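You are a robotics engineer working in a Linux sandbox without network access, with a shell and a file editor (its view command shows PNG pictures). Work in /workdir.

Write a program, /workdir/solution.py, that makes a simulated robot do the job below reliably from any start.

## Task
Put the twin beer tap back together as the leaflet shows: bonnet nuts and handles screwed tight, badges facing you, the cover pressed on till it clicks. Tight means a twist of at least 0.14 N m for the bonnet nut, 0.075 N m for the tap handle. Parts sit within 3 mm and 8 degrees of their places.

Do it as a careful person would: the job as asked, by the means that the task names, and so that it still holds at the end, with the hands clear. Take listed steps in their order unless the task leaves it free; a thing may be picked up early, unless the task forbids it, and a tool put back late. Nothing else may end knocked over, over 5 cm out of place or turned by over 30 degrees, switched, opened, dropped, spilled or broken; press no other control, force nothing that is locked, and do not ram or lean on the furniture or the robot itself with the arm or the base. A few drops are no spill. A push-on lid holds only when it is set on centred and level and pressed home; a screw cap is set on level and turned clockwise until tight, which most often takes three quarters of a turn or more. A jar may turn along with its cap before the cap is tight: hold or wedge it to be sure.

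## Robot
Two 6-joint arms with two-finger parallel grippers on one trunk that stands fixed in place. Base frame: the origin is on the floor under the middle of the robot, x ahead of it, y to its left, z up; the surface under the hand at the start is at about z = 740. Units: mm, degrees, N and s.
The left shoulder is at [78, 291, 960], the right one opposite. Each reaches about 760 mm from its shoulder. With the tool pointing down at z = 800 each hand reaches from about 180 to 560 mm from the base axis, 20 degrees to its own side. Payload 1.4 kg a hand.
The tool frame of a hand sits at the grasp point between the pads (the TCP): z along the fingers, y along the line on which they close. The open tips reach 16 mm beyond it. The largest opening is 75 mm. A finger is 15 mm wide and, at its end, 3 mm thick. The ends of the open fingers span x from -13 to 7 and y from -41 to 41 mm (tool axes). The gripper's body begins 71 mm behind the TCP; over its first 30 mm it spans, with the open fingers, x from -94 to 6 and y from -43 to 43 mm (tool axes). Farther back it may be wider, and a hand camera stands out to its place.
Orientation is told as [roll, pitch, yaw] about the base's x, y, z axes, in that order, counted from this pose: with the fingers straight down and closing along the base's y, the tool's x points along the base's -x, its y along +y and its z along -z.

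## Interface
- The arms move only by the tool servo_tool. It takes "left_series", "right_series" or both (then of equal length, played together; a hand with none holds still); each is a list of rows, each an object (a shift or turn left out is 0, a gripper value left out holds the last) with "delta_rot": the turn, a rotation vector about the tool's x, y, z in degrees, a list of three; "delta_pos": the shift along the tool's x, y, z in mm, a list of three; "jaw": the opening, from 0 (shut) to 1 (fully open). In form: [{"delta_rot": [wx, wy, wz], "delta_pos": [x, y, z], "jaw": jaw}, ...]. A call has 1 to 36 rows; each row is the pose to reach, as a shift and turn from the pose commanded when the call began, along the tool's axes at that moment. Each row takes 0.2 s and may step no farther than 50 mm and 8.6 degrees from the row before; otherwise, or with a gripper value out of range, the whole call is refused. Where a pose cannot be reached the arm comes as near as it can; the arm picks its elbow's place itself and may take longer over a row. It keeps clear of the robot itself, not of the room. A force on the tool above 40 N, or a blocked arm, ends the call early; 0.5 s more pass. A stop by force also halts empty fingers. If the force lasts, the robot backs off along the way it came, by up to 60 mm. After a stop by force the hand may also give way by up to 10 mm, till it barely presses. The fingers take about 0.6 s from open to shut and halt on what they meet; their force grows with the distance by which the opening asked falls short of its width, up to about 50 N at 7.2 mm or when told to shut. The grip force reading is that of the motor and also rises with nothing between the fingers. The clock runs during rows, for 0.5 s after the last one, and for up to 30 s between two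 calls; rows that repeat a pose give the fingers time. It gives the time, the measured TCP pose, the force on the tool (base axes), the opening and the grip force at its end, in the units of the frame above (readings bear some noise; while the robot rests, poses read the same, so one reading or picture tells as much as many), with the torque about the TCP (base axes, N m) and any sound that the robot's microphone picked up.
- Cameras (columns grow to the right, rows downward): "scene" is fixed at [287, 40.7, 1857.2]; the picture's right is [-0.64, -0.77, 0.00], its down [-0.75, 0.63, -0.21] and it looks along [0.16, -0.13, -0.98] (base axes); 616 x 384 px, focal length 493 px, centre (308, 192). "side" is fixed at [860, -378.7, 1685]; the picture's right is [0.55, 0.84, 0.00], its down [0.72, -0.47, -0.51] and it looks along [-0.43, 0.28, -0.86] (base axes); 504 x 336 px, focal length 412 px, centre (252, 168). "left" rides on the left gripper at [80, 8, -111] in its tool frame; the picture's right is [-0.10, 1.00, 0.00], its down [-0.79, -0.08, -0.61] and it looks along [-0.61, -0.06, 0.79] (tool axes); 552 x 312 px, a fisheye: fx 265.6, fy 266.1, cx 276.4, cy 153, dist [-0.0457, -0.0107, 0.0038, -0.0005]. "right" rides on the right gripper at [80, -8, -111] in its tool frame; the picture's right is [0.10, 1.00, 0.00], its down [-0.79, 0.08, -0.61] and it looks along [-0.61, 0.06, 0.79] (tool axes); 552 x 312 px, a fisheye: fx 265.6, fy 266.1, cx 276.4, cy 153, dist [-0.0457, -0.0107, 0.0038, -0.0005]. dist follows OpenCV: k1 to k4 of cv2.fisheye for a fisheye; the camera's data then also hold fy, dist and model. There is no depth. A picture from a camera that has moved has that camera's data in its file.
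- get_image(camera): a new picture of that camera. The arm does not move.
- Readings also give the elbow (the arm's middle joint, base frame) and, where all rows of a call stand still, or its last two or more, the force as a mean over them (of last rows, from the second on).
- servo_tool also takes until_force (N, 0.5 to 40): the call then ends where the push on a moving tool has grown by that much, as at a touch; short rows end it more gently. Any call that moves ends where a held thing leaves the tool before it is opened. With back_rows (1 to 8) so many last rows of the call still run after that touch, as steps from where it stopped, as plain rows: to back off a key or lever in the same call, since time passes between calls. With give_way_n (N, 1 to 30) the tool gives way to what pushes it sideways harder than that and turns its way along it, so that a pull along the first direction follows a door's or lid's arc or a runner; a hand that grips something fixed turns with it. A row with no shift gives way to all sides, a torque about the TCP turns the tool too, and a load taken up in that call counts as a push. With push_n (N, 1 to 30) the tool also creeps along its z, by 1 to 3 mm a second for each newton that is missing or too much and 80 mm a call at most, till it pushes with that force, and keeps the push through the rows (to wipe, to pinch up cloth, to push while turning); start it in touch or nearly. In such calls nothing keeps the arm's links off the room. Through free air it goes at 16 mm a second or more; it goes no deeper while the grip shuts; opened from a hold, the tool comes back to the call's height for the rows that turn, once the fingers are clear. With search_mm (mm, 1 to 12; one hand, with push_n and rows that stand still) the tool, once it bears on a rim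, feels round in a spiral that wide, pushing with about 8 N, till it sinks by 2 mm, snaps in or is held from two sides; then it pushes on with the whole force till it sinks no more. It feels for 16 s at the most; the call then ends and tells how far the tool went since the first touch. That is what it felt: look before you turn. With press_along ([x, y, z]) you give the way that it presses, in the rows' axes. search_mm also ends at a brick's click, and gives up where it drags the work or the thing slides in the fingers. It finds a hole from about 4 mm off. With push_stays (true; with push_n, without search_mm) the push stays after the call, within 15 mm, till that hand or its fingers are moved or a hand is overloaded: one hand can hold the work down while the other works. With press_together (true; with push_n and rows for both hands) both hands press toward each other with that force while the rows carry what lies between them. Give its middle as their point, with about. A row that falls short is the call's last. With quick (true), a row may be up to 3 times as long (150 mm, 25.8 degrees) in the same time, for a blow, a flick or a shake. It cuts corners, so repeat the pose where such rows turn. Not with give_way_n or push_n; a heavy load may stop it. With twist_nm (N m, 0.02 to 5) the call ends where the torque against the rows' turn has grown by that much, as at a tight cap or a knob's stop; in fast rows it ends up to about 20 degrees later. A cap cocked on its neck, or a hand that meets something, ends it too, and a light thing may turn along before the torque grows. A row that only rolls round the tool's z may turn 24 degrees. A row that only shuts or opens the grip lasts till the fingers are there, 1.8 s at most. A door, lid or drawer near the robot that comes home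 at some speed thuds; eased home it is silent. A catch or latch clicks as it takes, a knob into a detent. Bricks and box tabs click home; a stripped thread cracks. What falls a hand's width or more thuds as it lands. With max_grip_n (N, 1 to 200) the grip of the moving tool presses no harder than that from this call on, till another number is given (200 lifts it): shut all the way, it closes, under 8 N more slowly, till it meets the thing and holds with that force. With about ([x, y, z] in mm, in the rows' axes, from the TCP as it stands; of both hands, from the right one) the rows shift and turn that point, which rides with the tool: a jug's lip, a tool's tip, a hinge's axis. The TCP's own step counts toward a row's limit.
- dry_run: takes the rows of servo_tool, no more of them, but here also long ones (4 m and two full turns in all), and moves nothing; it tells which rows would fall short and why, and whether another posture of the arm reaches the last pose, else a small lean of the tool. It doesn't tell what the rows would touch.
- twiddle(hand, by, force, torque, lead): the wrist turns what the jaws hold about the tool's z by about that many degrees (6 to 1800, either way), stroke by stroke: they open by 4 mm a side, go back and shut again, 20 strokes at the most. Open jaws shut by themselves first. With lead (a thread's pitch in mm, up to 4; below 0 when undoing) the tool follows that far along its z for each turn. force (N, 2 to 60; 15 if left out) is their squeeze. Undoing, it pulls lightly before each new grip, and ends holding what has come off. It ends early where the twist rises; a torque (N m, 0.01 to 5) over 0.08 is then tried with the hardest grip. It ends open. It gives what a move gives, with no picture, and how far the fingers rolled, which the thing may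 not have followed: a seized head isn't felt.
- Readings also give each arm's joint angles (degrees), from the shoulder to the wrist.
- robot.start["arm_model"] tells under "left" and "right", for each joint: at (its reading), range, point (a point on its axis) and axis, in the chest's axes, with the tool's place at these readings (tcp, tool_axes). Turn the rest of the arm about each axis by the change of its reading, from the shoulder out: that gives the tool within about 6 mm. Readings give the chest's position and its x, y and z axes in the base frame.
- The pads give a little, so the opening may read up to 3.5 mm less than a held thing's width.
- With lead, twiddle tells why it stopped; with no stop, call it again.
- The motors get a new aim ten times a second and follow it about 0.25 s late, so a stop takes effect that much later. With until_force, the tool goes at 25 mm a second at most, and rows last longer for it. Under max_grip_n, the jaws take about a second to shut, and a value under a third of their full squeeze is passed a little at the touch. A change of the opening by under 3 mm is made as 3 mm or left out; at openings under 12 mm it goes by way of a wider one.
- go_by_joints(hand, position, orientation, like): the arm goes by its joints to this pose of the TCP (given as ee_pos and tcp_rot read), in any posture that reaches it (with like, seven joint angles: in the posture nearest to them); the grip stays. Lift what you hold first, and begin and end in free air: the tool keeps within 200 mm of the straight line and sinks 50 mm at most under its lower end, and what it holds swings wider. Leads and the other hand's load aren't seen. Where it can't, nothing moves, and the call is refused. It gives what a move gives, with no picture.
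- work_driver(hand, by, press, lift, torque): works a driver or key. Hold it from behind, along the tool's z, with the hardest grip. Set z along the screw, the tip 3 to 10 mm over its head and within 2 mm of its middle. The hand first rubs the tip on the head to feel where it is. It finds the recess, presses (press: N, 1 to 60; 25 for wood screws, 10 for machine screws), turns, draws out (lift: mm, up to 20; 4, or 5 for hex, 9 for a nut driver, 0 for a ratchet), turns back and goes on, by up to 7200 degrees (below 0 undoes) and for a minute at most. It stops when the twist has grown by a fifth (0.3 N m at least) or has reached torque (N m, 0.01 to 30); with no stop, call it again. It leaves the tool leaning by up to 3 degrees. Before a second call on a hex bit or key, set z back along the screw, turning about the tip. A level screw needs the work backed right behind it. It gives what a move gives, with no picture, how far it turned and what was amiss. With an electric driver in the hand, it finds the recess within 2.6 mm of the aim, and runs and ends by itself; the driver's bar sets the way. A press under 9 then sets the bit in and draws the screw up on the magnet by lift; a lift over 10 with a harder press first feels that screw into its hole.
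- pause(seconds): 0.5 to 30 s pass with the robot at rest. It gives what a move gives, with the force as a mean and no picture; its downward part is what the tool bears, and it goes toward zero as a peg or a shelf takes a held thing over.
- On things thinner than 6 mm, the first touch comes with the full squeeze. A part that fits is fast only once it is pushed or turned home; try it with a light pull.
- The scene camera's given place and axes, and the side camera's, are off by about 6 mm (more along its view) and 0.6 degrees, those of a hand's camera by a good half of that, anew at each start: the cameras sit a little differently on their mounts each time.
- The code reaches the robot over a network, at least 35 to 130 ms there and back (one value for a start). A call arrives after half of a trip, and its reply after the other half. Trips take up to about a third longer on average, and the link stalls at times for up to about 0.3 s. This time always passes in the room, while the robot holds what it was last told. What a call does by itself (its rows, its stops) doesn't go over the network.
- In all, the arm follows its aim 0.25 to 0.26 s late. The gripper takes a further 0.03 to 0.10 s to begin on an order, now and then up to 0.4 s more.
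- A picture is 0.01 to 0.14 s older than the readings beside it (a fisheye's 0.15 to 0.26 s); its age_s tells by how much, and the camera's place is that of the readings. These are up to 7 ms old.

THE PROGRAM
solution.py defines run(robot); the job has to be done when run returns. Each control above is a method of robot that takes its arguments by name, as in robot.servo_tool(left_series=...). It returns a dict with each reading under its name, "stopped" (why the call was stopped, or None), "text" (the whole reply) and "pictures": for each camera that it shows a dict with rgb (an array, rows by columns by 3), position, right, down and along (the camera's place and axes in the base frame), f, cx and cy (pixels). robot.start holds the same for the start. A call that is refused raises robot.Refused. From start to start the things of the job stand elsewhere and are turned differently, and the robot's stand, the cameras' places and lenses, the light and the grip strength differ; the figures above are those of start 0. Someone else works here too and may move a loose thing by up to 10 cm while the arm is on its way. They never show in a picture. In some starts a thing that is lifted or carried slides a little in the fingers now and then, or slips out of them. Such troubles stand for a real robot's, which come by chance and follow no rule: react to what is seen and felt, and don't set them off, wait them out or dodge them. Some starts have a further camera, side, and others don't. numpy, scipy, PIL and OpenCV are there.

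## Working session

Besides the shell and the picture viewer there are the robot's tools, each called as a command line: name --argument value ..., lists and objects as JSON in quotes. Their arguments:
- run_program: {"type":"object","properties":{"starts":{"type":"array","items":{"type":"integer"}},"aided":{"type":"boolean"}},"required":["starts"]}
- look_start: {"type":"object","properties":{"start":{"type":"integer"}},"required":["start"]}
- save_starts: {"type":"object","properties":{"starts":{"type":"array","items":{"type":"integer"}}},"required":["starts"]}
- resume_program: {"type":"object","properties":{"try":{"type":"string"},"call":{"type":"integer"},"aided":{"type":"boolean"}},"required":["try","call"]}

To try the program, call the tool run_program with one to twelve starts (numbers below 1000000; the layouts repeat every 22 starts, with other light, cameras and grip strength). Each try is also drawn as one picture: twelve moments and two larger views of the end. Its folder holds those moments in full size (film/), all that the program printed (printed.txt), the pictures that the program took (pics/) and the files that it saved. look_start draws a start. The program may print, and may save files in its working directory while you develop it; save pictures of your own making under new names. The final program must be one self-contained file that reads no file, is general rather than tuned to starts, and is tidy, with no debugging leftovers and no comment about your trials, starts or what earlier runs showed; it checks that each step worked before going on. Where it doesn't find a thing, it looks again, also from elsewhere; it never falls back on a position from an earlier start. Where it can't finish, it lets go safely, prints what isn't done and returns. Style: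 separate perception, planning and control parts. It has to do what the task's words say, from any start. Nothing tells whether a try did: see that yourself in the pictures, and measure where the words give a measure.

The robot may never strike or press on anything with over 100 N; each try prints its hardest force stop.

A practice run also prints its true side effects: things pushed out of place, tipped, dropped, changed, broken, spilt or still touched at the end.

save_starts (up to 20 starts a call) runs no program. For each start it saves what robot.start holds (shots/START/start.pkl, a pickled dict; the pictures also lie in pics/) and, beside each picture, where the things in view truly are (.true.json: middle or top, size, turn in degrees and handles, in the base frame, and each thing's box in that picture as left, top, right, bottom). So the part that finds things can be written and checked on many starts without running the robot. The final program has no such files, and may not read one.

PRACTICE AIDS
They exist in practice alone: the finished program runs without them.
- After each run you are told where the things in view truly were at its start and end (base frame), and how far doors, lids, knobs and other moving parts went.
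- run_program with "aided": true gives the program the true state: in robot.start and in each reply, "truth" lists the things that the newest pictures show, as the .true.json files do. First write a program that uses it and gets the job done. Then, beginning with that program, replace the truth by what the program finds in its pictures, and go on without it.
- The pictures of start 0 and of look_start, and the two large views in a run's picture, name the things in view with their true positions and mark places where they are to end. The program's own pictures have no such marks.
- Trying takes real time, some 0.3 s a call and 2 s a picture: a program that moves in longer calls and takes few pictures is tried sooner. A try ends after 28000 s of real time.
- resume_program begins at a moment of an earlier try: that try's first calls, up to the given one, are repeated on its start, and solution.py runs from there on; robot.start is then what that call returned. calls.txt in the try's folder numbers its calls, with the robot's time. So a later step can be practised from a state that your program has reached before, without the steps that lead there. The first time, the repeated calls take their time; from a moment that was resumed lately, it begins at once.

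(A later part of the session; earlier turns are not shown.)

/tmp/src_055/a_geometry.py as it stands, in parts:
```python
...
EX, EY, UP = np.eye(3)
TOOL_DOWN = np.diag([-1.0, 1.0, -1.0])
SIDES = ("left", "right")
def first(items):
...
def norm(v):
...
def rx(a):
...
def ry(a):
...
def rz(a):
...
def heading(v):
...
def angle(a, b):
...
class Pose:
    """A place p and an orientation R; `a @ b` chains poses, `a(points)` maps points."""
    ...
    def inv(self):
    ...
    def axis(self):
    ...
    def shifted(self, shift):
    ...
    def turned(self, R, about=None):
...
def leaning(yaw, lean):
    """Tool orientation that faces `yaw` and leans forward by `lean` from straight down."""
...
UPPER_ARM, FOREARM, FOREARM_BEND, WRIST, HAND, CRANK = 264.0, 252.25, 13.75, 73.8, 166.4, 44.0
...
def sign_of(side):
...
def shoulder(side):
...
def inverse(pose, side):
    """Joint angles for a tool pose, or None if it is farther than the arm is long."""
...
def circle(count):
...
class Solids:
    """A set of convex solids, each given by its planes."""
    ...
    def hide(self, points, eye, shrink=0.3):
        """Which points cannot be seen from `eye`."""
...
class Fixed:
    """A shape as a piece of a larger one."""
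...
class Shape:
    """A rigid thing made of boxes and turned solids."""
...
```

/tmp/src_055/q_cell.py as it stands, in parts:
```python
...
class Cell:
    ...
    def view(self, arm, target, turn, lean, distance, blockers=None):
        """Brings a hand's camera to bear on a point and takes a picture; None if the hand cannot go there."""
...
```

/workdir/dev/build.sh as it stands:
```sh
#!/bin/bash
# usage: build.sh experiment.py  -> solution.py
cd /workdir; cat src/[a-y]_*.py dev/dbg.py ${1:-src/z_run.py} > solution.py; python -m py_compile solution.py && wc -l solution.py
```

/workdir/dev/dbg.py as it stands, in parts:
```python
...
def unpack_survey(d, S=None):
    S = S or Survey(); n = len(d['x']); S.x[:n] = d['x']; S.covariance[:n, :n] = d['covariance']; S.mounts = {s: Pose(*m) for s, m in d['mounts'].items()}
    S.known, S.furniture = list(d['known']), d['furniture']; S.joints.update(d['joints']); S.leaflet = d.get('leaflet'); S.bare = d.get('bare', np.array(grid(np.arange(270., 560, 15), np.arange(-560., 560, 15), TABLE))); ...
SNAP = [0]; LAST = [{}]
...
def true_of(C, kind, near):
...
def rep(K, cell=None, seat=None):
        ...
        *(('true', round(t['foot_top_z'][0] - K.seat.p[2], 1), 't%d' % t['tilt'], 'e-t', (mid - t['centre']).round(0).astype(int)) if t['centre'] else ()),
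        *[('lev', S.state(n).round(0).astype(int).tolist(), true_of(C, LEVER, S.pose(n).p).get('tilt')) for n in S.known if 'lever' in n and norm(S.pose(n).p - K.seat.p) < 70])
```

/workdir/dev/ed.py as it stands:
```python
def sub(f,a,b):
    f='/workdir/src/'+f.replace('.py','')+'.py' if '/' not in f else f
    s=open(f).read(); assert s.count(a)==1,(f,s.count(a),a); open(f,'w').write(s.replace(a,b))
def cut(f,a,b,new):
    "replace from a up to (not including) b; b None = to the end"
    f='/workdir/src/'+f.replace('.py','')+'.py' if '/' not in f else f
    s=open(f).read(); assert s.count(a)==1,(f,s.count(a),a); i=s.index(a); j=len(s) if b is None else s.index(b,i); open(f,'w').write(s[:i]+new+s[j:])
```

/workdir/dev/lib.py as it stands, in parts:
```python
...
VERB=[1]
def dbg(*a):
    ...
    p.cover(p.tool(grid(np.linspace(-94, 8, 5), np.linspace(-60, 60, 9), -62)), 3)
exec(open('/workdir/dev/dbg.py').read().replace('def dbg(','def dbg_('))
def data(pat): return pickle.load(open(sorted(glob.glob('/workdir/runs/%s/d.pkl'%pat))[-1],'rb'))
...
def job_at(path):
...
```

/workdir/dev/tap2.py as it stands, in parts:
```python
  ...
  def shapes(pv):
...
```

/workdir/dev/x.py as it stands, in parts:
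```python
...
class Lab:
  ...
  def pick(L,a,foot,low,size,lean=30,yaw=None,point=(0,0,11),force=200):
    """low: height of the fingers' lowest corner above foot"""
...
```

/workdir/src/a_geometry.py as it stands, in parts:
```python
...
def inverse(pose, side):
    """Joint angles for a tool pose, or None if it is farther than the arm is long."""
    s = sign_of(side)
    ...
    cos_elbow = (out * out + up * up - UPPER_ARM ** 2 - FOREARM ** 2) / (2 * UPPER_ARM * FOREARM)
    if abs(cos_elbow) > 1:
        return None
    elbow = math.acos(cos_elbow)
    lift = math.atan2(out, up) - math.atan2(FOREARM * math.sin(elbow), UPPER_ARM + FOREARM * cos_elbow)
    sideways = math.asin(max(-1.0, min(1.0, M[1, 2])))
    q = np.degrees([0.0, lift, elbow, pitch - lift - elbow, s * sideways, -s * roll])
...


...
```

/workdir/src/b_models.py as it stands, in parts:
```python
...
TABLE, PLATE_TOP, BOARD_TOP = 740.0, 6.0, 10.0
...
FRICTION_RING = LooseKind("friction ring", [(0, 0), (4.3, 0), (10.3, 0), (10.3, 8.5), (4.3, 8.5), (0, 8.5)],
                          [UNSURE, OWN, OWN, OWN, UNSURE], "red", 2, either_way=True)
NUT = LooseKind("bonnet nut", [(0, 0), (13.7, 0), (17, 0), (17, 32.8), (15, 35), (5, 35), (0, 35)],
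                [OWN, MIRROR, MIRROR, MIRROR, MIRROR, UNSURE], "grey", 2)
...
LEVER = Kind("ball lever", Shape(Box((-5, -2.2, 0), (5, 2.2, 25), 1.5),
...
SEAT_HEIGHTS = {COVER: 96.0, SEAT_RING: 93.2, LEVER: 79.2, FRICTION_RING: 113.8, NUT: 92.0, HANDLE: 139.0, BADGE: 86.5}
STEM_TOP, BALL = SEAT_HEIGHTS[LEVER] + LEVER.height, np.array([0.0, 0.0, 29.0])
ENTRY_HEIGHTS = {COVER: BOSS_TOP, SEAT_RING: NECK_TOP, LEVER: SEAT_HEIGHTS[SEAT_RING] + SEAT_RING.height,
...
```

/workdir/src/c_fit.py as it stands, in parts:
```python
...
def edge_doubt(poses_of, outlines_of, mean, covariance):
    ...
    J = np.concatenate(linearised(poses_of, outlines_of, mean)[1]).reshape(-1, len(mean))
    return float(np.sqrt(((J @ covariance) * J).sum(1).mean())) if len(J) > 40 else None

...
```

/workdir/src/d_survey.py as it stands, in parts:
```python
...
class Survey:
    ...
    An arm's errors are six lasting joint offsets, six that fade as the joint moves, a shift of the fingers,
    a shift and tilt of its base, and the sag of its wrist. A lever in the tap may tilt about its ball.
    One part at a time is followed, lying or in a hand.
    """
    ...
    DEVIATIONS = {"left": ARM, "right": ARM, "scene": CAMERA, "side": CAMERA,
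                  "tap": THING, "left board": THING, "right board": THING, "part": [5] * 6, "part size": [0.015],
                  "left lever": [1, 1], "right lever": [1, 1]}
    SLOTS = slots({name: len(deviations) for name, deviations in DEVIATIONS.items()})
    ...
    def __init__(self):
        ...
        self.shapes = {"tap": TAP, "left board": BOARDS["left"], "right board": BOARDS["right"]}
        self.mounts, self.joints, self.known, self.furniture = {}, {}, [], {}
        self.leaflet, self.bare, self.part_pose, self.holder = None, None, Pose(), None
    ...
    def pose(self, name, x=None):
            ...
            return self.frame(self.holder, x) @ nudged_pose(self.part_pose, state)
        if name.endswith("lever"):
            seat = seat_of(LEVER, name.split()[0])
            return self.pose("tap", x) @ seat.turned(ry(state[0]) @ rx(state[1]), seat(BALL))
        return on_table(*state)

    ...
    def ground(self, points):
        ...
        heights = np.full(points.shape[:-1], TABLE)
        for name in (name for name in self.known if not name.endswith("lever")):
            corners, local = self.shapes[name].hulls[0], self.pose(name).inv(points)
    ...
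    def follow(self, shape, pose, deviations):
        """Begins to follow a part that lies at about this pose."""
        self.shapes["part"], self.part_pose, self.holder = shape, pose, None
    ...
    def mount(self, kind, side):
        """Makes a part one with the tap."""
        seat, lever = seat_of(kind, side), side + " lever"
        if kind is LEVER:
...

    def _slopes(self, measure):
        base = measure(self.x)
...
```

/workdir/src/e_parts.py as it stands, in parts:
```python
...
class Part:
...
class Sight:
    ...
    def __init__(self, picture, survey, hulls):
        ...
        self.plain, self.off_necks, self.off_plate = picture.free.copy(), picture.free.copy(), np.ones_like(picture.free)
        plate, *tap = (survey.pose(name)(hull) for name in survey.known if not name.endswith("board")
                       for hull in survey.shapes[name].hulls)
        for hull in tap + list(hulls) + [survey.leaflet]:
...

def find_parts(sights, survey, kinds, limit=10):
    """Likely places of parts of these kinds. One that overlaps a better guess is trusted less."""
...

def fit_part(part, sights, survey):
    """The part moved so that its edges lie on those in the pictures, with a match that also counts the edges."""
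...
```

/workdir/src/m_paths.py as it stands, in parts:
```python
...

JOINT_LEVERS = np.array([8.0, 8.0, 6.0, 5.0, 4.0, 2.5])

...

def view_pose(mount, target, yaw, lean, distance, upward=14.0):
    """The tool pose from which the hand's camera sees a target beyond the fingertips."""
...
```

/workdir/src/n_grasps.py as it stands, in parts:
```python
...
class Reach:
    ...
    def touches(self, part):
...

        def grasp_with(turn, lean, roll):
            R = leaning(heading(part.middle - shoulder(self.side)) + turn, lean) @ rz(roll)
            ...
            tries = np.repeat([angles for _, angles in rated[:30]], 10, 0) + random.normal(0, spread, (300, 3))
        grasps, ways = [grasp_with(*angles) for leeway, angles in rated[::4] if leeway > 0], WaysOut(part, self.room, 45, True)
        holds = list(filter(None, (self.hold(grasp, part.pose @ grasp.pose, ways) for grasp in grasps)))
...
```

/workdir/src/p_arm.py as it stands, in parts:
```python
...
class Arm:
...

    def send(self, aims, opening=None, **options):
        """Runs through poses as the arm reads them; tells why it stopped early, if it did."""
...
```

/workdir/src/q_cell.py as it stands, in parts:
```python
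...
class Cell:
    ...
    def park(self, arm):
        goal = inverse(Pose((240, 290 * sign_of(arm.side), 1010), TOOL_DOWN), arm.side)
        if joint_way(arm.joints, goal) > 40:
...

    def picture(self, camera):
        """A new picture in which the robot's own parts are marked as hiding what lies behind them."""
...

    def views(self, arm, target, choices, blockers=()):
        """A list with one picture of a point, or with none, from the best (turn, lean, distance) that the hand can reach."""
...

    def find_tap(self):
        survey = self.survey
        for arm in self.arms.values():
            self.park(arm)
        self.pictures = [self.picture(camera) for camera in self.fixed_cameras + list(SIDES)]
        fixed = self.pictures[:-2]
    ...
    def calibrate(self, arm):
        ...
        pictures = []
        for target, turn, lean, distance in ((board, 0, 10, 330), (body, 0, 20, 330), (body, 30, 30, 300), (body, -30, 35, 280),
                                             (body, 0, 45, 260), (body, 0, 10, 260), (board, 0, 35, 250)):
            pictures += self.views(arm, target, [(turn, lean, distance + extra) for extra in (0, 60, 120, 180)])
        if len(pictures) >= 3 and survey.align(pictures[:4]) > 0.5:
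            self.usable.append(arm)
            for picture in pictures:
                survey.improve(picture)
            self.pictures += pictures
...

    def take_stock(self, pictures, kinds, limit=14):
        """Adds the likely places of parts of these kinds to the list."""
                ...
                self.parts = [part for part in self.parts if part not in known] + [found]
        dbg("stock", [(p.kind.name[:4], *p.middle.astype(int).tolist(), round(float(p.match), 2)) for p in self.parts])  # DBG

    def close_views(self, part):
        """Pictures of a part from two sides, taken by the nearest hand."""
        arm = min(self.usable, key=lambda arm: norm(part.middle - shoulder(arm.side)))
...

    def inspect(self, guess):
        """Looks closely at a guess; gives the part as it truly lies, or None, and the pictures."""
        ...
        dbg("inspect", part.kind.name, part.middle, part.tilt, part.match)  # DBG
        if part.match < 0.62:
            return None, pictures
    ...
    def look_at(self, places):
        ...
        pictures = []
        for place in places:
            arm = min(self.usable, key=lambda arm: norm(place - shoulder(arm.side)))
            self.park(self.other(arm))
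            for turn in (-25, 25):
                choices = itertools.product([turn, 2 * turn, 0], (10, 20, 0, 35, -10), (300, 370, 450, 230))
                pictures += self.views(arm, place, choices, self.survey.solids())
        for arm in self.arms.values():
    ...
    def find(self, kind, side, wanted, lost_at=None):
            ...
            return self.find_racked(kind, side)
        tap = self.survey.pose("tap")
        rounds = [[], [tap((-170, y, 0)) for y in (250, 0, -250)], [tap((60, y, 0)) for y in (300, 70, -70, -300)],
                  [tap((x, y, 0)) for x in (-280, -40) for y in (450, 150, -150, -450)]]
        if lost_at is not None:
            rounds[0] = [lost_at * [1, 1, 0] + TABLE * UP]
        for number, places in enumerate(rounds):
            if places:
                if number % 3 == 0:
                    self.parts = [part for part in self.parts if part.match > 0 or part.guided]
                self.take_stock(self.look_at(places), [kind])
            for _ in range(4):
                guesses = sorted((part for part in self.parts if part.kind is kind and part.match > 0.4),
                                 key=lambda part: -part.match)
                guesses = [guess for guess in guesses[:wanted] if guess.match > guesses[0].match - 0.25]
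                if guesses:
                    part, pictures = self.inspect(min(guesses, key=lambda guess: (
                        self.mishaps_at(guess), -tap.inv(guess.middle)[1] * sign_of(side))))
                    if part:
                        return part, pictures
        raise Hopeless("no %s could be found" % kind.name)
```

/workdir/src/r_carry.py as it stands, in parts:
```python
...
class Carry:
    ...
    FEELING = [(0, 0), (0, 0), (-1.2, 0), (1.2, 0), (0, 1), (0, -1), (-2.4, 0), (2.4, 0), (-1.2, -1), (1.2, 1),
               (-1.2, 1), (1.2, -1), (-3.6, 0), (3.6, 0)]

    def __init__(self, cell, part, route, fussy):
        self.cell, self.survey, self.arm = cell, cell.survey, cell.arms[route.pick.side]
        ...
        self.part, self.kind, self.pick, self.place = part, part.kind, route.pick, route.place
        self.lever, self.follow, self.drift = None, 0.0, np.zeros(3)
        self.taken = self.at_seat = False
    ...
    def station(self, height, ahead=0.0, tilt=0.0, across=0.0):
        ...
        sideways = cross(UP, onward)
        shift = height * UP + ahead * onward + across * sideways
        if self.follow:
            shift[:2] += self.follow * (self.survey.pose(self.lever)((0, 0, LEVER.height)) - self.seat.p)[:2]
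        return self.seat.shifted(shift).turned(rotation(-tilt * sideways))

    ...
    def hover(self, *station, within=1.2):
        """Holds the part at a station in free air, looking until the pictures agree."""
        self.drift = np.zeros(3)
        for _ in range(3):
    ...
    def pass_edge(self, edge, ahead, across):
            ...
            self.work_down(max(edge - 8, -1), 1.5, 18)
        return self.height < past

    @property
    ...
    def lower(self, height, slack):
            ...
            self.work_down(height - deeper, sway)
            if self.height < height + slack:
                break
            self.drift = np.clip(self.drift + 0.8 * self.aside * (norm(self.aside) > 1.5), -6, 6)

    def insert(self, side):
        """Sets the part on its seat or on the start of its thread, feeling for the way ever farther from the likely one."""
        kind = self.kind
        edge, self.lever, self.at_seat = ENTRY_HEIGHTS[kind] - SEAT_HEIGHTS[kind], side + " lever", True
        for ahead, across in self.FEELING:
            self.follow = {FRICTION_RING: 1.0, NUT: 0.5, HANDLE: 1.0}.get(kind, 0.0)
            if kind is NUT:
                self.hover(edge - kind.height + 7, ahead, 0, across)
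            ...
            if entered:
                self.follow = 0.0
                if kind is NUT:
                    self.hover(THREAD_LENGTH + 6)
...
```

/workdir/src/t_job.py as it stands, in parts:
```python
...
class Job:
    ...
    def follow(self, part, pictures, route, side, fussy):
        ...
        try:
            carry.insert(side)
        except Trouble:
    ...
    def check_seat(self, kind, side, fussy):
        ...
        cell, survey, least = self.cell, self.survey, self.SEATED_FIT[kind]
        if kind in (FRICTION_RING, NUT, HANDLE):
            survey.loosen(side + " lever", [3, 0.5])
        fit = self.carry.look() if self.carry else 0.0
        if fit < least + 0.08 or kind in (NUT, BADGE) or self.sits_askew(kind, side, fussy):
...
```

```bash
cd /workdir && cat > /tmp/a.py <<'E'
from lib import *
J=job_at('063_start18/cp_7.pkl');C=J.cell;S=C.survey
part=Part(FRICTION_RING,Pose((571.7,-215.8,745.6)))
C.parts=[p for p in C.parts if p.kind is not FRICTION_RING]
room=C.room_to_plan();kind=part.kind
print(S.pose('tap').inv(S.leaflet).round())
for side in SIDES:
  reach=Reach(S,side,room);rows=[];rng=np.random.default_rng(0)
  for off in [(0,0),(6,0),(0,-6),(5,-5)]:
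    def tool_of(turn,lean,roll):
        R=leaning(heading(part.middle-shoulder(side))+turn,lean)@rz(roll);low=np.exp(-SHUT_TIPS@R[2]/1.5)
        return Pose(part.middle+4.25*UP+S.pose('tap').R@[*off,0],R)@Pose(-low@SHUT_TIPS/low.sum())
    tries,rated=rng.uniform([-180,-10,-180],[180,85,180],(4000,3)),[]
    for spread in (12,6,3,1,0):
        rated+=[(reach.leeway(tool_of(*a)),a) for a in tries];rated.sort(key=first,reverse=True)
        tries=np.repeat([a for _,a in rated[:30]],10,0)+rng.normal(0,spread,(300,3))
    l,a=rated[0];tool=tool_of(*a);j=S.joints_for(side,tool)
    print(side,off,round(l,1),a.round(),j is not None and (j.round(),'room',round(S.joint_room(side,j),1),'palm',round(room.gap(np.concatenate([placed(reach.palm,tool),link_balls(j,side)[1]])),1),'finger',round(reach.finger_gap(tool,2),1)))
E
dev/py /tmp/a.py
```

```text
[[  72. -313.    0.]
 [ 120.  121.    0.]
 [ 225. -330.  270.]
 [ 273.  104.  270.]
 [ 265. -334.  270.]
 [ 312.   99.  270.]
 [ 265. -334.    0.]
 [ 312.   99.    0.]]
left (0, 0) -28.2 [ 34.  78. -96.] (array([ 53.,  91.,  46., -31., 132., 108.]), 'room', 10.1, 'palm', -22.0, 'finger', -13.1)
left (6, 0) -29.0 [14. 82. 88.] (array([ 55., 101.,  28., -30., 115., -82.]), 'room', 7.9, 'palm', -22.9, 'finger', -13.5)
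left (0, -6) -29.8 [ 36.  82. -90.] (array([ 54.,  95.,  39., -33., 135., 100.]), 'room', 17.8, 'palm', -23.8, 'finger', -13.8)
left (5, -5) -29.8 [ 38.  80. -92.] (array([ 54.,  96.,  35., -25., 137., 105.]), 'room', 13.2, 'palm', -23.8, 'finger', -13.8)
right (0, 0) 0.7 [61. 25. 66.] (array([ 2., 79., 27., 67., 69.,  2.]), 'room', 6.8, 'palm', 6.7, 'finger', 1.9)
right (6, 0) 6.2 [60. 30. 70.] (array([ 0., 79., 30., 64., 65.,  6.]), 'room', 9.7, 'palm', 12.2, 'finger', 4.3)
right (0, -6) 2.4 [61. 25. 70.] (array([ 1., 80., 25., 69., 69.,  5.]), 'room', 5.2, 'palm', 9.0, 'finger', 2.2)
right (5, -5) 5.9 [57. 25. 67.] (array([ 1., 78., 29., 65., 70.,  7.]), 'room', 8.6, 'palm', 11.9, 'finger', 4.6)
```

```bash
cd /workdir && grep -n "None" src/[a-z]_*.py | grep -i -E "joints|inverse| q " | cut -c1-170; grep -n "STRETCHED\|FOREARM_BEND" src/*.py | cut -c1-150; cat src/s_fasten.py
```

```text
src/a_geometry.py:179:    return -99.0 if q is None else float(min((q - JOINT_LOW).min(), (JOINT_HIGH - q).min()))
src/c_fit.py:35:        self.joints = self.tool = self.width = self.fits = None
src/d_survey.py:154:    def tool(self, side, joints, x=None):
src/d_survey.py:160:        """What the joints read when the tool truly has this pose; None if the arm is too short."""
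src/d_survey.py:163:        return None if joints is None else joints - self._offsets(joints - self._offsets(joints, error), error)
src/d_survey.py:167:        if joints is None:
src/n_grasps.py:184:        if joints is None:
src/p_arm.py:54:    def balls(self, joints=None, width=None):
src/p_arm.py:56:        joints = self.joints if joints is None else joints
src/a_geometry.py:121:UPPER_ARM, FOREARM, FOREARM_BEND, WRIST, HAND, CRANK = 264.0, 252.25, 13.75, 73.8, 166.4, 44.0
src/a_geometry.py:140:    for length, a in ((UPPER_ARM, q[1]), (FOREARM, q[1] + q[2] - FOREARM_BEND), (WRIST, pitch)):
src/a_geometry.py:167:    return q + [-s * yaw, 0, FOREARM_BEND, -FOREARM_BEND, 90, 0]
src/p_arm.py:28:    STRETCHED = 45.0  # With its elbow at less than this angle the arm is slow to come to rest.
src/p_arm.py:94:            aims += aims[-1:] * (5 if goal[2] < self.STRETCHED else 1)


# ----------------------------------------------------------------------------
# Control: pressing and screwing
# ----------------------------------------------------------------------------

class Fastening:
    """A hand that comes from above to a part which already sits on the tap."""

    def __init__(self, cell, kind, side):
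        self.cell, self.survey, self.kind, self.side = cell, cell.survey, kind, side
        self.arm = self.R = self.pinch = self.grip_height = self.sweep = None

    @property
    def seat(self):
        return self.survey.pose("tap") @ seat_of(self.kind, self.side)

    def tool(self, height, turn=0.0):
        """The tool's pose at a part that is this high over its seat."""
        return Pose(self.seat((0, 0, self.grip_height + height)), rz(turn) @ self.R) @ Pose(-self.pinch)

    def look(self):
        picture = self.cell.picture(self.arm.side)
        fits = self.survey.improve(picture, self.survey.known + ["part"], self.cell.clutter())
        snap(picture, self.survey, fits, self.kind)  # DBG
        rep(self)  # DBG

    def come(self, grip_height, pinch, opening, sweeps):
        """Chooses the hand, its pose and the width of its strokes, and brings it to just above the part."""
        cell, survey = self.cell, self.survey
        self.grip_height, self.pinch = grip_height, pinch
        room, place = cell.room_to_plan(), self.seat((0, 0, grip_height))
        options = [(cost + 0.4 * rank, tool, arm, sweep) for rank, sweep in enumerate(sweeps) for arm in cell.usable
                   for cost, tool in [Reach(survey, arm.side, room).from_above(place, pinch, opening, sweep)]]
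        cost, tool, self.arm, self.sweep = min(options, key=first)
        dbg("from above", cost, self.arm.side, self.sweep, tool and angle(tool.axis, -UP))  # DBG
        if cost == np.inf:
            raise Hopeless("no hand can come to the %s from above" % self.kind.name)
        self.R = tool.R
        cell.park(cell.other(self.arm))
        cell.setbacks.append((self.arm.side, tool))
        room = Room(survey.solids() + cell.clutter() + self.kind.shape.at(survey.pose("part")), cell.other(self.arm).body())
        self.arm.travel(self.arm.joints_for(self.tool(45, self.sweep / 2)), room, opening)
        for height in (40, 15):
            self.arm.move(self.tool(height, self.sweep / 2))
            self.look()

    def press(self):
        """Presses on the part with shut fingertips till it clicks."""
        self.come(self.kind.height, np.array([1.0, 0.0, FINGER_TIP]), 0, [0])
        arm = self.arm
        for spot in (np.zeros(3), *(9 * circle(3))):
            arm.move(self.tool(7).shifted(spot), within=1.2)
            arm.glide(self.tool(0).shifted(spot), step=2)
            top, clicked = self.seat((0, 0, self.grip_height)) + spot, False
            for force in (4, 8, 12, 16, 20, 24, 28, 32):
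                aim = arm.aim_for(self.tool(0).shifted(spot), -force * UP, top)
                stopped = arm.send([arm.aim.toward(aim, share) for share in (0.4, 0.8, 1.0)])
                clicked = arm.heard("snap") or arm.heard("click")
                if clicked or stopped:
                    break
            arm.glide(self.tool(0).shifted(spot), step=6)
            arm.glide(self.tool(20).shifted(spot))
            self.survey.strained(arm.side, 1)
            if clicked:
                return
        raise Trouble("the %s did not click" % self.kind.name)

    def arc(self, start, end, height, sink=0.0):
        shares = np.linspace(0, 1, math.ceil(abs(end - start) / 7) + 1)
        return [self.arm.aim_for(self.tool(height - sink * share, start + share * (end - start))) for share in shares]

    @property
    def turn(self):
        """How far the tool stands turned from the middle of its stroke."""
        return turn_of(self.arm.pose.R @ self.R.T)[2]

    def screw(self):
        """Turns the part clockwise, stroke by stroke, till it resists with well over the twist that is asked."""
        grip_height, width, force = (21, 33.0, 30) if self.kind is NUT else (70, 22.5, 24)
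        opening = width + 12
        self.come(grip_height, DEEP_PINCH, opening, (120, 90, 60, 36))
        arm, half = self.arm, self.sweep / 2
        turned, running, tight = 0.0, [], False
        arm.move(self.tool(THREAD_LENGTH, half), within=1.5)
        while not tight and turned < 2200:
            height = max(0.0, THREAD_LENGTH - THREAD_PITCH * turned / 360)
            arm.grip(0, force)
            if abs(arm.width - width) > 3:
                break
            stopped = arm.send(self.arc(half, -half, height, 1.5), twist_nm=0.2)
            turned += half - self.turn
            usual = np.median(running) if len(running) > 2 else 0.08
            running.append(arm.torque[2])
            dbg("STROKE", turned, arm.torque[2], arm.width, bool(stopped))  # DBG
            if stopped or arm.torque[2] > usual + 0.12:
                trials = 1 if turned > 0.85 * 360 * THREAD_LENGTH / THREAD_PITCH else 2
                tight = all(self.resists(height, opening, force, usual + 0.15) for _ in range(trials))
            self.go_back(half, height, opening)
            if len(running) % 3 == 0:
                self.survey.loosen("part", [0.3, 0.3, 1.5, 1, 1, 1])
                self.look()
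        arm.glide(self.tool(45, half))
        if not tight:
            raise Trouble("the %s did not come tight" % self.kind.name)
        return turned

    def go_back(self, end, height, opening):
        start = self.turn
        self.arm.grip(opening)
        self.arm.send(self.arc(start, end, height))

    def resists(self, height, opening, force, torque):
        """Takes a new grip and turns in short steps; tells whether the part held against this torque."""
        arm, half = self.arm, self.sweep / 2
        self.go_back(half, height, opening)
        arm.grip(0, force)
        felt = []
        for start in np.arange(half, max(-half, half - 54), -9.0):
            arm.send(self.arc(start, start - 9, height))
            felt.append(arm.torque[2])
            if len(felt) > 2 and min(felt[-2:]) > torque:
                break
        dbg("RESISTS", np.array(felt), torque)  # DBG
        if max(felt) > torque and self.kind is HANDLE:
            arm.send(self.arc(self.turn, self.turn + LEVER_PLAY, height))
        return max(felt) > torque
```

```bash
cd /workdir && cat > /tmp/e.py <<'E'
from ed import *
# A. inverse never fails
sub('a_geometry','''    """Joint angles for a tool pose, or None if it is farther than the arm is long."""''','''    """Joint angles for a tool pose. For one that is farther than the arm is long, the elbow's lies beyond its limit."""''')
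sub('a_geometry','''    if abs(cos_elbow) > 1:
        return None
    elbow = math.acos(cos_elbow)
    lift = math.atan2(out, up) - math.atan2(FOREARM * math.sin(elbow), UPPER_ARM + FOREARM * cos_elbow)
''','''    elbow = math.acos(max(cos_elbow, -1.0)) if cos_elbow < 1 else 1 - cos_elbow
    lift = math.atan2(out, up) - math.atan2(FOREARM * math.sin(elbow), UPPER_ARM + FOREARM * math.cos(elbow))
''')
sub('a_geometry','return -99.0 if q is None else float(','return float(')
sub('d_survey','''pose; None if the arm is too short."""''','''pose."""''')
sub('d_survey','return None if joints is None else joints -','return joints -')
sub('d_survey','''        if joints is None:
            return joint_room(joints)
''','')
sub('n_grasps','''        if joints is None:
            return -norm(tool(HAND_CORNERS[-1]) - shoulder(self.side)) / 10
''','')
# B. the lever springs upright: one with the tap
sub('d_survey',''' A lever in the tap may tilt about its ball.
''','\n')
sub('d_survey','''"part size": [0.015],
                  "left lever": [1, 1], "right lever": [1, 1]}''','''"part size": [0.015]}''')
sub('d_survey','''        if name.endswith("lever"):
            seat = seat_of(LEVER, name.split()[0])
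            return self.pose("tap", x) @ seat.turned(ry(state[0]) @ rx(state[1]), seat(BALL))
''','')
sub('d_survey','''(name for name in self.known if not name.endswith("lever"))''','self.known')
cut('d_survey','''        seat, lever = seat_of(kind, side), side + " lever"''','''    def _slopes''','''        self.shapes["tap"] = Shape(*self.shapes["tap"].pieces, Fixed(kind.shape, seat_of(kind, side)))

''')
sub('b_models','STEM_TOP, BALL = SEAT_HEIGHTS[LEVER] + LEVER.height, np.array([0.0, 0.0, 29.0])','STEM_TOP = SEAT_HEIGHTS[LEVER] + LEVER.height')
sub('e_parts','''        plate, *tap = (survey.pose(name)(hull) for name in survey.known if not name.endswith("board")
                       for hull in survey.shapes[name].hulls)''','''        plate, *tap = map(survey.pose("tap"), survey.shapes["tap"].hulls)''')
sub('r_carry','self.lever, self.follow, self.drift = None, 0.0, np.zeros(3)','self.drift = np.zeros(3)')
sub('r_carry','''        shift = height * UP + ahead * onward + across * sideways
        if self.follow:
            shift[:2] += self.follow * (self.survey.pose(self.lever)((0, 0, LEVER.height)) - self.seat.p)[:2]
        return self.seat.shifted(shift).turned(''','''        return self.seat.shifted(height * UP + ahead * onward + across * sideways).turned(''')
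sub('r_carry','''    def insert(self, side):''','''    def insert(self):''')
sub('r_carry','''edge, self.lever, self.at_seat = ENTRY_HEIGHTS[kind] - SEAT_HEIGHTS[kind], side + " lever", True''','''edge, self.at_seat = ENTRY_HEIGHTS[kind] - SEAT_HEIGHTS[kind], True''')
sub('r_carry','''            self.follow = {FRICTION_RING: 1.0, NUT: 0.5, HANDLE: 1.0}.get(kind, 0.0)
''','')
sub('r_carry','''                self.follow = 0.0
''','')
sub('r_carry','''        return self.height < past
''','''        return self.height < past and norm(self.aside) < self.ASTRAY
''')
sub('r_carry','''            if self.height < height + slack:
                break
''','''            if self.height < height + slack or norm(self.aside) > self.ASTRAY:
                break
''')
sub('r_carry','''(-3.6, 0), (3.6, 0)]
''','''(-3.6, 0), (3.6, 0)]
    ASTRAY = 9.0  # A part this far off its line is beside its place, and is not pushed on.
''')
sub('t_job','carry.insert(side)','carry.insert()')
sub('t_job','''        if kind in (FRICTION_RING, NUT, HANDLE):
            survey.loosen(side + " lever", [3, 0.5])
''','')
# E. touches off the middle
cut('n_grasps','''        def grasp_with(turn, lean, roll):''','''        grasps, ways = [grasp_with''','''        flat = 0.4 * kind.radius * (abs(part.pose.axis[2]) > 0.95)

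        def grasp_with(turn, lean, roll, x, y):
            R = leaning(heading(part.middle - shoulder(self.side)) + turn, lean) @ rz(roll)
            lowness, spot = np.exp(-SHUT_TIPS @ R[2] / 1.5), np.r_[flat * np.sin(np.radians([x, y])), top]
            return Grasp(kind.height / 2, part.pose.R.T @ R, 0, pinch=lowness @ SHUT_TIPS / lowness.sum() - spot @ R)

        tries, rated = random.uniform([-90, -10, -160, -90, -90], [90, 75, 160, 90, 90], (1500, 5)), []
        for spread in (12, 6, 3, 0):
            rated += [(self.leeway(part.pose @ grasp_with(*angles).pose), angles) for angles in tries]
            rated.sort(key=first, reverse=True)
            tries = np.repeat([angles for _, angles in rated[:30]], 10, 0) + random.normal(0, spread, (300, 5)) * [1, 1, 1, 4, 4]
''')
# D. views
cut('m_paths','def view_pose(',None,'''def viewpoints(survey, side, room, target, wish, blockers, earlier):
    """Joint readings at which a hand's camera sees a point beyond the fingertips, the best first.

    The best are near the wished (turn, lean, distance), have no blockers in the way, and differ from the earlier pictures.
    """
    mount, bearing = survey.mounts[side], heading(target - shoulder(side))
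    sight, points, rated = mount.R @ rx(14) @ UP, target + 3 * UP + 10 * circle(6), []
    for change in itertools.product(range(-120, 121, 20), range(-50, 41, 10), (0, 70, 160)):
        turn, lean, distance = np.add(wish, change)
        R = leaning(bearing + turn, lean)
        eye = target - distance * R @ sight
        joints = survey.joints_for(side, Pose(eye - R @ mount.p, R))
        if survey.joint_room(side, joints) >= 3 and joints[2] > 30:
            hidden = blockers.hide(points, eye).sum()
            likeness = sum(max(0.0, 1 - angle(eye - target, picture.camera.p - target) / 25) for picture in earlier)
            cost = np.abs(change) @ [1 / 40, 1 / 20, 1 / 100] + 1.5 * hidden + 4 * likeness + max(0.0, angle(eye - target, UP) - 60) / 5
            rated += [(cost, joints)] * bool(hidden < 5)
    hand = np.concatenate([finger_balls(75), palm_balls(side)])
    return (joints for _, joints in sorted(rated, key=first)
            if room.gap(np.concatenate([placed(hand, survey.tool(side, joints)), link_balls(joints, side)[1]])) >= 20)
''')
cut('q_cell','    def views(self','    def find_tap','''    def view(self, target, wish, arms=None, blockers=(), earlier=()):
        """A list with one picture of a point, taken by the nearest hand that can look at it, or with none."""
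        blockers = Solids(stand(2) + list(blockers))
        for arm in sorted(arms or self.usable, key=lambda arm: norm(target - shoulder(arm.side))):
            self.park(self.other(arm))
            room = self.room(arm)
            for joints in itertools.islice(viewpoints(self.survey, arm.side, room, target, wish, blockers, earlier), 4):
                with suppress(NoWay):
                    arm.travel(joints, room)
                    return [self.picture(arm.side)]
        return []

''')
cut('q_cell','''        for target, turn, lean, distance in ((board''','''        if len(pictures) >= 3''','''        for target, *wish in ((board, 0, 10, 330), (body, 0, 20, 330), (body, 30, 30, 300), (body, -30, 35, 280),
                              (body, 0, 45, 260), (body, 0, 10, 260), (board, 0, 35, 250)):
            pictures += self.view(target, wish, [arm])
''')
cut('q_cell','''        """Pictures of a part from two sides''','''        for picture in pictures:
            picture.fits''','''        """Pictures of a part from two sides."""
        others = [other for other in self.parts if other.match > 0.7 and not overlap(other, part)]
        blockers, pictures = self.survey.solids() + [solid for other in others for solid in other.solids()], []
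        for turn in (-20, 25):
            pictures += self.view(part.middle, (turn, 20, 220), blockers=blockers, earlier=pictures)
''')
cut('q_cell','''        for place in places:
            arm = min''','''        for arm in self.arms.values():
            self.park(arm)
        pictures +=''','''        for place in places:
            pair = []
            for turn in (-25, 25):
                pair += self.view(place, (turn, 10, 300), blockers=self.survey.solids(), earlier=pair)
            pictures += pair
''')
sub('/workdir/dev/dbg.py',"n = len(d['x']); S.x[:n] = d['x']; S.covariance[:n, :n] = d['covariance']","n = min(len(d['x']), len(S.x)); S.x[:n] = d['x'][:n]; S.covariance[:n, :n] = d['covariance'][:n, :n]")
sub('/workdir/dev/dbg.py',"list(d['known']), d['furniture']","[n for n in d['known'] if 'lever' not in n], d['furniture']")
cut('/workdir/dev/dbg.py',"        *[('lev'",None,"        *[('lev', t['tilt']) for t in [true_of(C, LEVER, K.seat.p)] if t.get('tilt', 0) > 2 and K.kind is not LEVER])\n")
E
dev/py /tmp/e.py; grep -n "view_pose\|\.views(" src/*.py; cat > /tmp/a.py <<'E'
from lib import *
VERB[0]=0
J=job_at('063_start18/cp_7.pkl');C=J.cell;S=C.survey
part=Part(FRICTION_RING,Pose((571.7,-215.8,745.6)))
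C.parts=[p for p in C.parts if p.kind is not FRICTION_RING]
t=time.time();R=J.routes(part,'right')
r=R.by_dragging();print(r.cost,time.time()-t,r.place.tool.p-r.pick.tool.p)
m=S.mounts['left'];print(m.R@rx(14)@UP,m.R@[0,-math.sin(math.radians(14)),math.cos(math.radians(14))])
class P: pass
for run,tg in(('063_start4/cp_7.pkl',(184,242,744)),('063_start8/cp_5.pkl',(223,-323,757)),('063_start18/cp_7.pkl',(571,-216,750)),('063_start18/cp_7.pkl',(400,-100,750)),('063_start18/cp_7.pkl',(716,6,750)),('063_start18/cp_7.pkl',(175,0,750))):
    J=job_at(run);C=J.cell;S=C.survey;tg=np.array(tg,float)
    for side in SIDES:
        E=[];t=time.time()
        for turn in(-20,25):
            j=next(viewpoints(S,side,Room(S.solids()),tg,(turn,20,220),Solids(stand(2)+S.solids()),E),None)
            if j is None: print(tg,side,None);continue
            p=P();p.camera=S.tool(side,j)@S.mounts[side];E.append(p);e=p.camera.p-tg
            print(tg,side,j.round(),'dist %d from vertical %d heading %d'%(norm(e),angle(e,UP),heading(-e)),'%.2fs'%(time.time()-t))
E
dev/py /tmp/a.py
```

```text
12.858456453327674 3.372581958770752 [  0. -40.   0.]
[-0.4  -0.04  0.92] [-0.4  -0.04  0.92]
[184. 242. 744.] left [ 13.  29. 121.  59.  83.   7.] dist 220 from vertical 6 heading -164 0.05s
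[184. 242. 744.] left [ 11.  28. 121.  59.  82.   9.] dist 220 from vertical 6 heading -159 0.09s
[184. 242. 744.] right [ 68.  26.  81.  55.  81. -27.] dist 380 from vertical 43 heading 100 0.03s
[184. 242. 744.] right [ 61.  63.  36.  76.  60. -79.] dist 290 from vertical 53 heading 144 0.07s
[ 223. -323.  757.] left [ 64.  32.  77.  46.  75. -24.] dist 379 from vertical 53 heading -98 0.03s
[ 223. -323.  757.] left [ 65.  61.  38.  61.  69. -37.] dist 289 from vertical 53 heading -113 0.06s
[ 223. -323.  757.] right [-17.  17. 124.  59.  87.   7.] dist 220 from vertical 4 heading 4 0.04s
[ 223. -323.  757.] right [  4.  30. 113.  67.  97. -14.] dist 220 from vertical 6 heading 176 0.09s
[ 571. -216.  750.] left [ 22.  61.  51.  40.  49. -51.] dist 380 from vertical 73 heading -87 0.02s
[ 571. -216.  750.] left [ 28.  61.  39.  54.  61. -44.] dist 380 from vertical 63 heading -82 0.05s
[ 571. -216.  750.] right [-12.  47.  73.  57.  53. -76.] dist 289 from vertical 63 heading 71 0.03s
[ 571. -216.  750.] right [ -1.  55.  45.  78.  73. -72.] dist 289 from vertical 43 heading 77 0.07s
[ 400. -100.  750.] left [ 54.  38.  92.  22. 103.  22.] dist 220 from vertical 53 heading -32 0.03s
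[ 400. -100.  750.] left [ 55.  59.  49.  65. 110.  70.] dist 220 from vertical 43 heading 12 0.07s
[ 400. -100.  750.] right [ 33.  22. 114.  29. 100.  25.] dist 219 from vertical 43 heading 13 0.04s
[ 400. -100.  750.] right [ 19.  12. 140.  -3.  69. -27.] dist 219 from vertical 63 heading 57 0.09s
[716.   6. 750.] left [ 16.  58.  35.  61.  78. -25.] dist 380 from vertical 53 heading -46 0.03s
[716.   6. 750.] left [ 34.  60.  31.  65. 108.  32.] dist 380 from vertical 53 heading -1 0.05s
[716.   6. 750.] right [ 33.  59.  32.  65. 106.  28.] dist 379 from vertical 53 heading 7 0.02s
[716.   6. 750.] right [22. 50. 49. 54. 88. -4.] dist 379 from vertical 53 heading 32 0.05s
[175.   0. 750.] left [ 48. -23. 130.  58.  78. -39.] dist 380 from vertical 43 heading -92 0.04s
[175.   0. 750.] left [ 51.  14. 110.  58.  71. -93.] dist 289 from vertical 43 heading -147 0.09s
[175.   0. 750.] right [ 58. -10. 115.  69.  87. -28.] dist 379 from vertical 33 heading 92 0.05s
[175.   0. 750.] right [ 40.  12. 118.  55.  62. -92.] dist 290 from vertical 53 heading 136 0.09s
```

```bash
cd /workdir && cat > /tmp/e.py <<'E'
from ed import *
sub('m_paths','''    """Joint readings at which a hand's camera sees a point beyond the fingertips, the best first.
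''','''    """A few (cost, joint readings) at which a hand's camera sees a point beyond the fingertips.
''')
cut('m_paths','''    return (joints for _, joints in sorted''',None,'''    roomy = ((cost, joints) for cost, joints in sorted(rated, key=first)
             if room.gap(np.concatenate([placed(hand, survey.tool(side, joints)), link_balls(joints, side)[1]])) >= 20)
    return list(itertools.islice(roomy, 3))
''')
sub('m_paths','''JOINT_LEVERS = np''','''PARKED = {side: inverse(Pose((240, 290 * sign_of(side), 1010), TOOL_DOWN), side) for side in SIDES}
JOINT_LEVERS = np''')
cut('p_arm','''    def balls(self''','''    def send(''','''    def body(self, joints=None):
        """Balls round the arm, the hand and its load, now or when the joints read like this."""
        joints = self.joints if joints is None else joints
        hand = placed(np.concatenate([finger_balls(self.width), palm_balls(self.side), self.load]), self.survey.tool(self.side, joints))
        return np.concatenate([hand, link_balls(joints, self.side)[1], upper_arm_balls(joints, self.side)])

''')
cut('q_cell','''        goal = inverse(Pose((240''','''    def picture(''','''        if joint_way(arm.joints, PARKED[arm.side]) > 40:
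            arm.travel(PARKED[arm.side], self.room(arm))

''')
cut('q_cell','    def view(self','    def find_tap','''    def view(self, target, wish, arms=None, blockers=(), earlier=()):
        """A list with one picture of a point, or with none. The nearer hand takes it, unless the other sees much better."""
        blockers, options = Solids(stand(2) + list(blockers)), []
        for rank, arm in enumerate(sorted(arms or self.usable, key=lambda arm: norm(target - shoulder(arm.side)))):
            other = self.other(arm)
            room = Room(self.survey.solids() + self.clutter(), other.body(PARKED[other.side]))
            options += [(cost + 2 * rank, joints, arm)
                        for cost, joints in viewpoints(self.survey, arm.side, room, target, wish, blockers, earlier)]
        for _, joints, arm in sorted(options, key=first):
            with suppress(NoWay):
                self.park(self.other(arm))
                arm.travel(joints, self.room(arm))
                return [self.picture(arm.side)]
        return []

''')
cut('q_cell','''        tap = self.survey.pose("tap")
        rounds =''',None,'''        tap = self.survey.pose("tap")
        rounds = [[] if lost_at is None else [lost_at * [1, 1, 0] + TABLE * UP],
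                  [tap((-170, y, 0)) for y in (250, 0, -250)], [tap((60, y, 0)) for y in (300, 70, -70, -300)],
                  [tap((x, y, 0)) for x in (-280, -40) for y in (450, 150, -150, -450)]]
        for least in (0.62, 0.55):
            self.parts = [part for part in self.parts if part.match > 0 or part.guided]
            for places in rounds:
                if places:
                    self.take_stock(self.look_at(places), [kind])
                for _ in range(5):
                    guesses = sorted((part for part in self.parts if part.kind is kind and part.match > 0.4),
                                     key=lambda part: -part.match)
                    guesses = [guess for guess in guesses[:wanted] if guess.match > guesses[0].match - 0.25]
                    if guesses:
                        part, pictures = self.inspect(min(guesses, key=lambda guess: (
                            self.mishaps_at(guess), -tap.inv(guess.middle)[1] * sign_of(side))), least)
                        if part:
                            return part, pictures
        raise Hopeless("no %s could be found" % kind.name)
''')
sub('q_cell','def inspect(self, guess):','def inspect(self, guess, least=0.62):')
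sub('q_cell','if part.match < 0.62:','if part.match < least:')
E
dev/py /tmp/e.py; grep -n "\.balls(" src/*.py; for lo in 0.1 -0.1 -0.25; do sed -i "s/\"white\": ((0.1, 0.38), (-0.1, 0.3), ([-0-9.]*, 9.0))/\"white\": ((0.1, 0.38), (-0.1, 0.3), ($lo, 9.0))/" src/c_fit.py; (dev/py t26.py s 1,2,3,4,5,6,7,8,9,10 > /tmp/o1 2>&1 & dev/py t26.py s 11,12,13,14,16,18,19,20,21 > /tmp/o2 2>&1; wait); cat /tmp/o1 /tmp/o2 | sed 's/ *[0-9.]*s | s//' | tr '\n' '|'; echo; done
```

```text
 1 *94 *83 71| 2 *85 *85 68| 3 *89 *78 64| 4 *90 *90 71| 5 *81 *73 59| 6 *89 *83 64| 7 *82 *80 64| 8 *88 *85 61| 9 *86 *84 68|10 *81 *67 65|11 *92 *81 68|12 *91 *81 67|13 *79 *78 58|14 *89 *81 68|16 *83 *77 71|18 *91 *88 71|19 *88 *72 71|20 76 *73 *68 68|21 *80 76 59 *55 44|
 1 *94 *89 75| 2 *88 *88 75| 3 *92 *81 68| 4 *91 *90 75| 5 *86 *79 63| 6 *93 *87 70| 7 *83 *82 71| 8 *92 *89 66| 9 *89 *85 71|10 *87 72 *65 64|11 *93 *90 75|12 *92 *87 76|13 *85 *84 60|14 *92 *87 70|16 *89 *85 80|18 *93 *90 76|19 *90 76 *73 69|20 *86 79 *79 65|21 *85 81 *72 63|
 1 *94 *91 76| 2 *89 *88 76| 3 *92 *82 72| 4 *91 *90 82| 5 *87 *82 69| 6 *94 *88 72| 7 *84 *81 73| 8 *93 *89 66| 9 *91 *85 74|10 *88 73 *68 64|11 *95 *94 76|12 *90 *88 77|13 *87 *87 62|14 *93 *88 74|16 *91 *86 81|18 *94 *90 77|19 *94 76 *74 70|20 *90 *83 80|21 *87 *81 81|
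```

```bash
cd /workdir && sed -i 's/"white": ((0.1, 0.38), (-0.1, 0.3), ([-0-9.]*, 9.0))/"white": ((0.1, 0.38), (-0.1, 0.3), (-0.2, 9.0))/' src/c_fit.py && cat > /tmp/e.py <<'E'
from ed import *
cut('e_parts','def find_parts(','def fit_part','''def find_parts(sights, survey, kinds, limit=14):
    """Likely places of parts of these kinds, the best first; of two that match alike, the larger."""
    guesses = [guess_poses(kind, sights, survey, spot, kind.spread, 300)[0]
               for kind in kinds for spot in colour_spots(sights, survey, kind, limit)]
    return sorted((guess for guess in guesses if guess.match > 0.3),
                  key=lambda part: -part.match - 0.001 * (part.kind.height + part.kind.radius))


''')
cut('q_cell','    def take_stock','        dbg("stock"','''    def take_stock(self, pictures, kinds):
        """Adds the likely places of parts of these kinds to the list. One that overlaps another kind's is trusted less."""
        for found in find_parts(self.sights(pictures), self.survey, kinds):
            overlapping = [part for part in self.parts if overlap(part, found)]
            known = [part for part in overlapping if part.kind is found.kind]
            found.match -= 0.12 * any(part.match > found.match - 0.1 for part in overlapping if part not in known)
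            if all(0 < part.match < found.match for part in known):
                self.parts = [part for part in self.parts if part not in known] + [found]
''')
sub('q_cell',"for p in self.parts])  # DBG","for p in self.parts if p.match > .55])  # DBG")
E
dev/py /tmp/e.py; (dev/py t26.py csfbh 1,2,3,4,5,6,7,8,9,10 > /tmp/o1 2>&1 & dev/py t26.py csfbh 11,12,13,14,16,18,19,20,21 > /tmp/o2 2>&1; wait); cat /tmp/o1 /tmp/o2
```

```text
 1  7.4s | c *74 52 | s *94 *90 64 | f *84 *81 | b *93 *90 75 | h *83 *83 61
 2  6.8s | c *82 58 | s *88 *87 64 | f *90 *83 | b *92 *84 63 | h *88 *84 62
 3  6.8s | c *86 44 | s *92 *82 71 | f *85 *84 | b *93 *91 69 | h *90 85 MISS [[301.0, -262.0, 756.0]]
 4  6.3s | c *78 45 | s *91 *91 79 | f *91 *86 | b *89 *79 65 | h 82 *67 59 MISS [[358.0, 446.0, 751.0]]
 5  6.4s | c *83 46 | s *87 *81 56 | f *85 *82 | b *95 *86 60 | h *90 78 *71 57
 6  6.0s | c *73 59 | s *94 *88 59 | f *83 *82 | b *93 *84 49 | h *85 *81 70
 7  6.2s | c *73 51 | s *84 *81 60 | f *90 *82 | b *90 *89 54 | h 86 *85 *78 63
 8  5.7s | c *74 32 | s *92 *89 55 | f *91 *82 | b *93 *78 75 | h *88 *75 73
 9  5.9s | c *80 54 | s *91 *85 73 | f *82 *80 | b *91 *90 78 | h 73 *73 71 MISS [[333.0, 357.0, 755.0]]
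10  5.6s | c *77 49 | s *88 60 59 56 *55 52 | f *82 *75 | b *85 *84 69 | h *88 *74 61
11  7.3s | c *78 51 | s *94 *93 64 | f *88 *85 | b *83 *76 60 | h *88 *76 69
12  6.6s | c *77 48 | s *91 *88 65 | f *85 *85 | b *91 *86 63 | h *89 *77 68
13  6.4s | c *80 59 | s *86 *86 59 | f *80 *78 | b *86 *86 64 | h *80 *67 65
14  7.0s | c *73 69 | s *93 *88 61 | f *84 *79 | b *89 *84 57 | h *80 *75 62
16  7.7s | c *78 64 | s *91 *87 82 | f *86 *85 | b *94 *93 59 | h *83 *78 60
18  6.0s | c *72 43 | s *94 *90 65 | f *85 *62 | b *93 *90 61 | h *89 *84 46
19  6.0s | c *75 59 | s *94 *74 64 | f *85 *81 | b *93 *92 59 | h *83 *72 68
20  6.1s | c *83 29 | s *89 *82 68 | f *87 *84 | b *82 *81 64 | h *82 *77 66
21  5.9s | c *64 47 | s *87 *79 70 | f *88 *85 | b *87 *85 55 | h *88 *77 71
```

```bash
cd /workdir
dev/build.sh && free -m && (nohup bash -c 'while true; do echo $(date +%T) $(free -m | awk "/Mem/{print \$3,\$7}") $(pgrep -fc robot_link); sleep 20; done' > /tmp/mon.txt 2>&1 &)
```

```text
2928 solution.py
               total        used        free      shared  buff/cache   available
Mem:            3984         385        3253          13         594        3598
Swap:              0           0           0
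```

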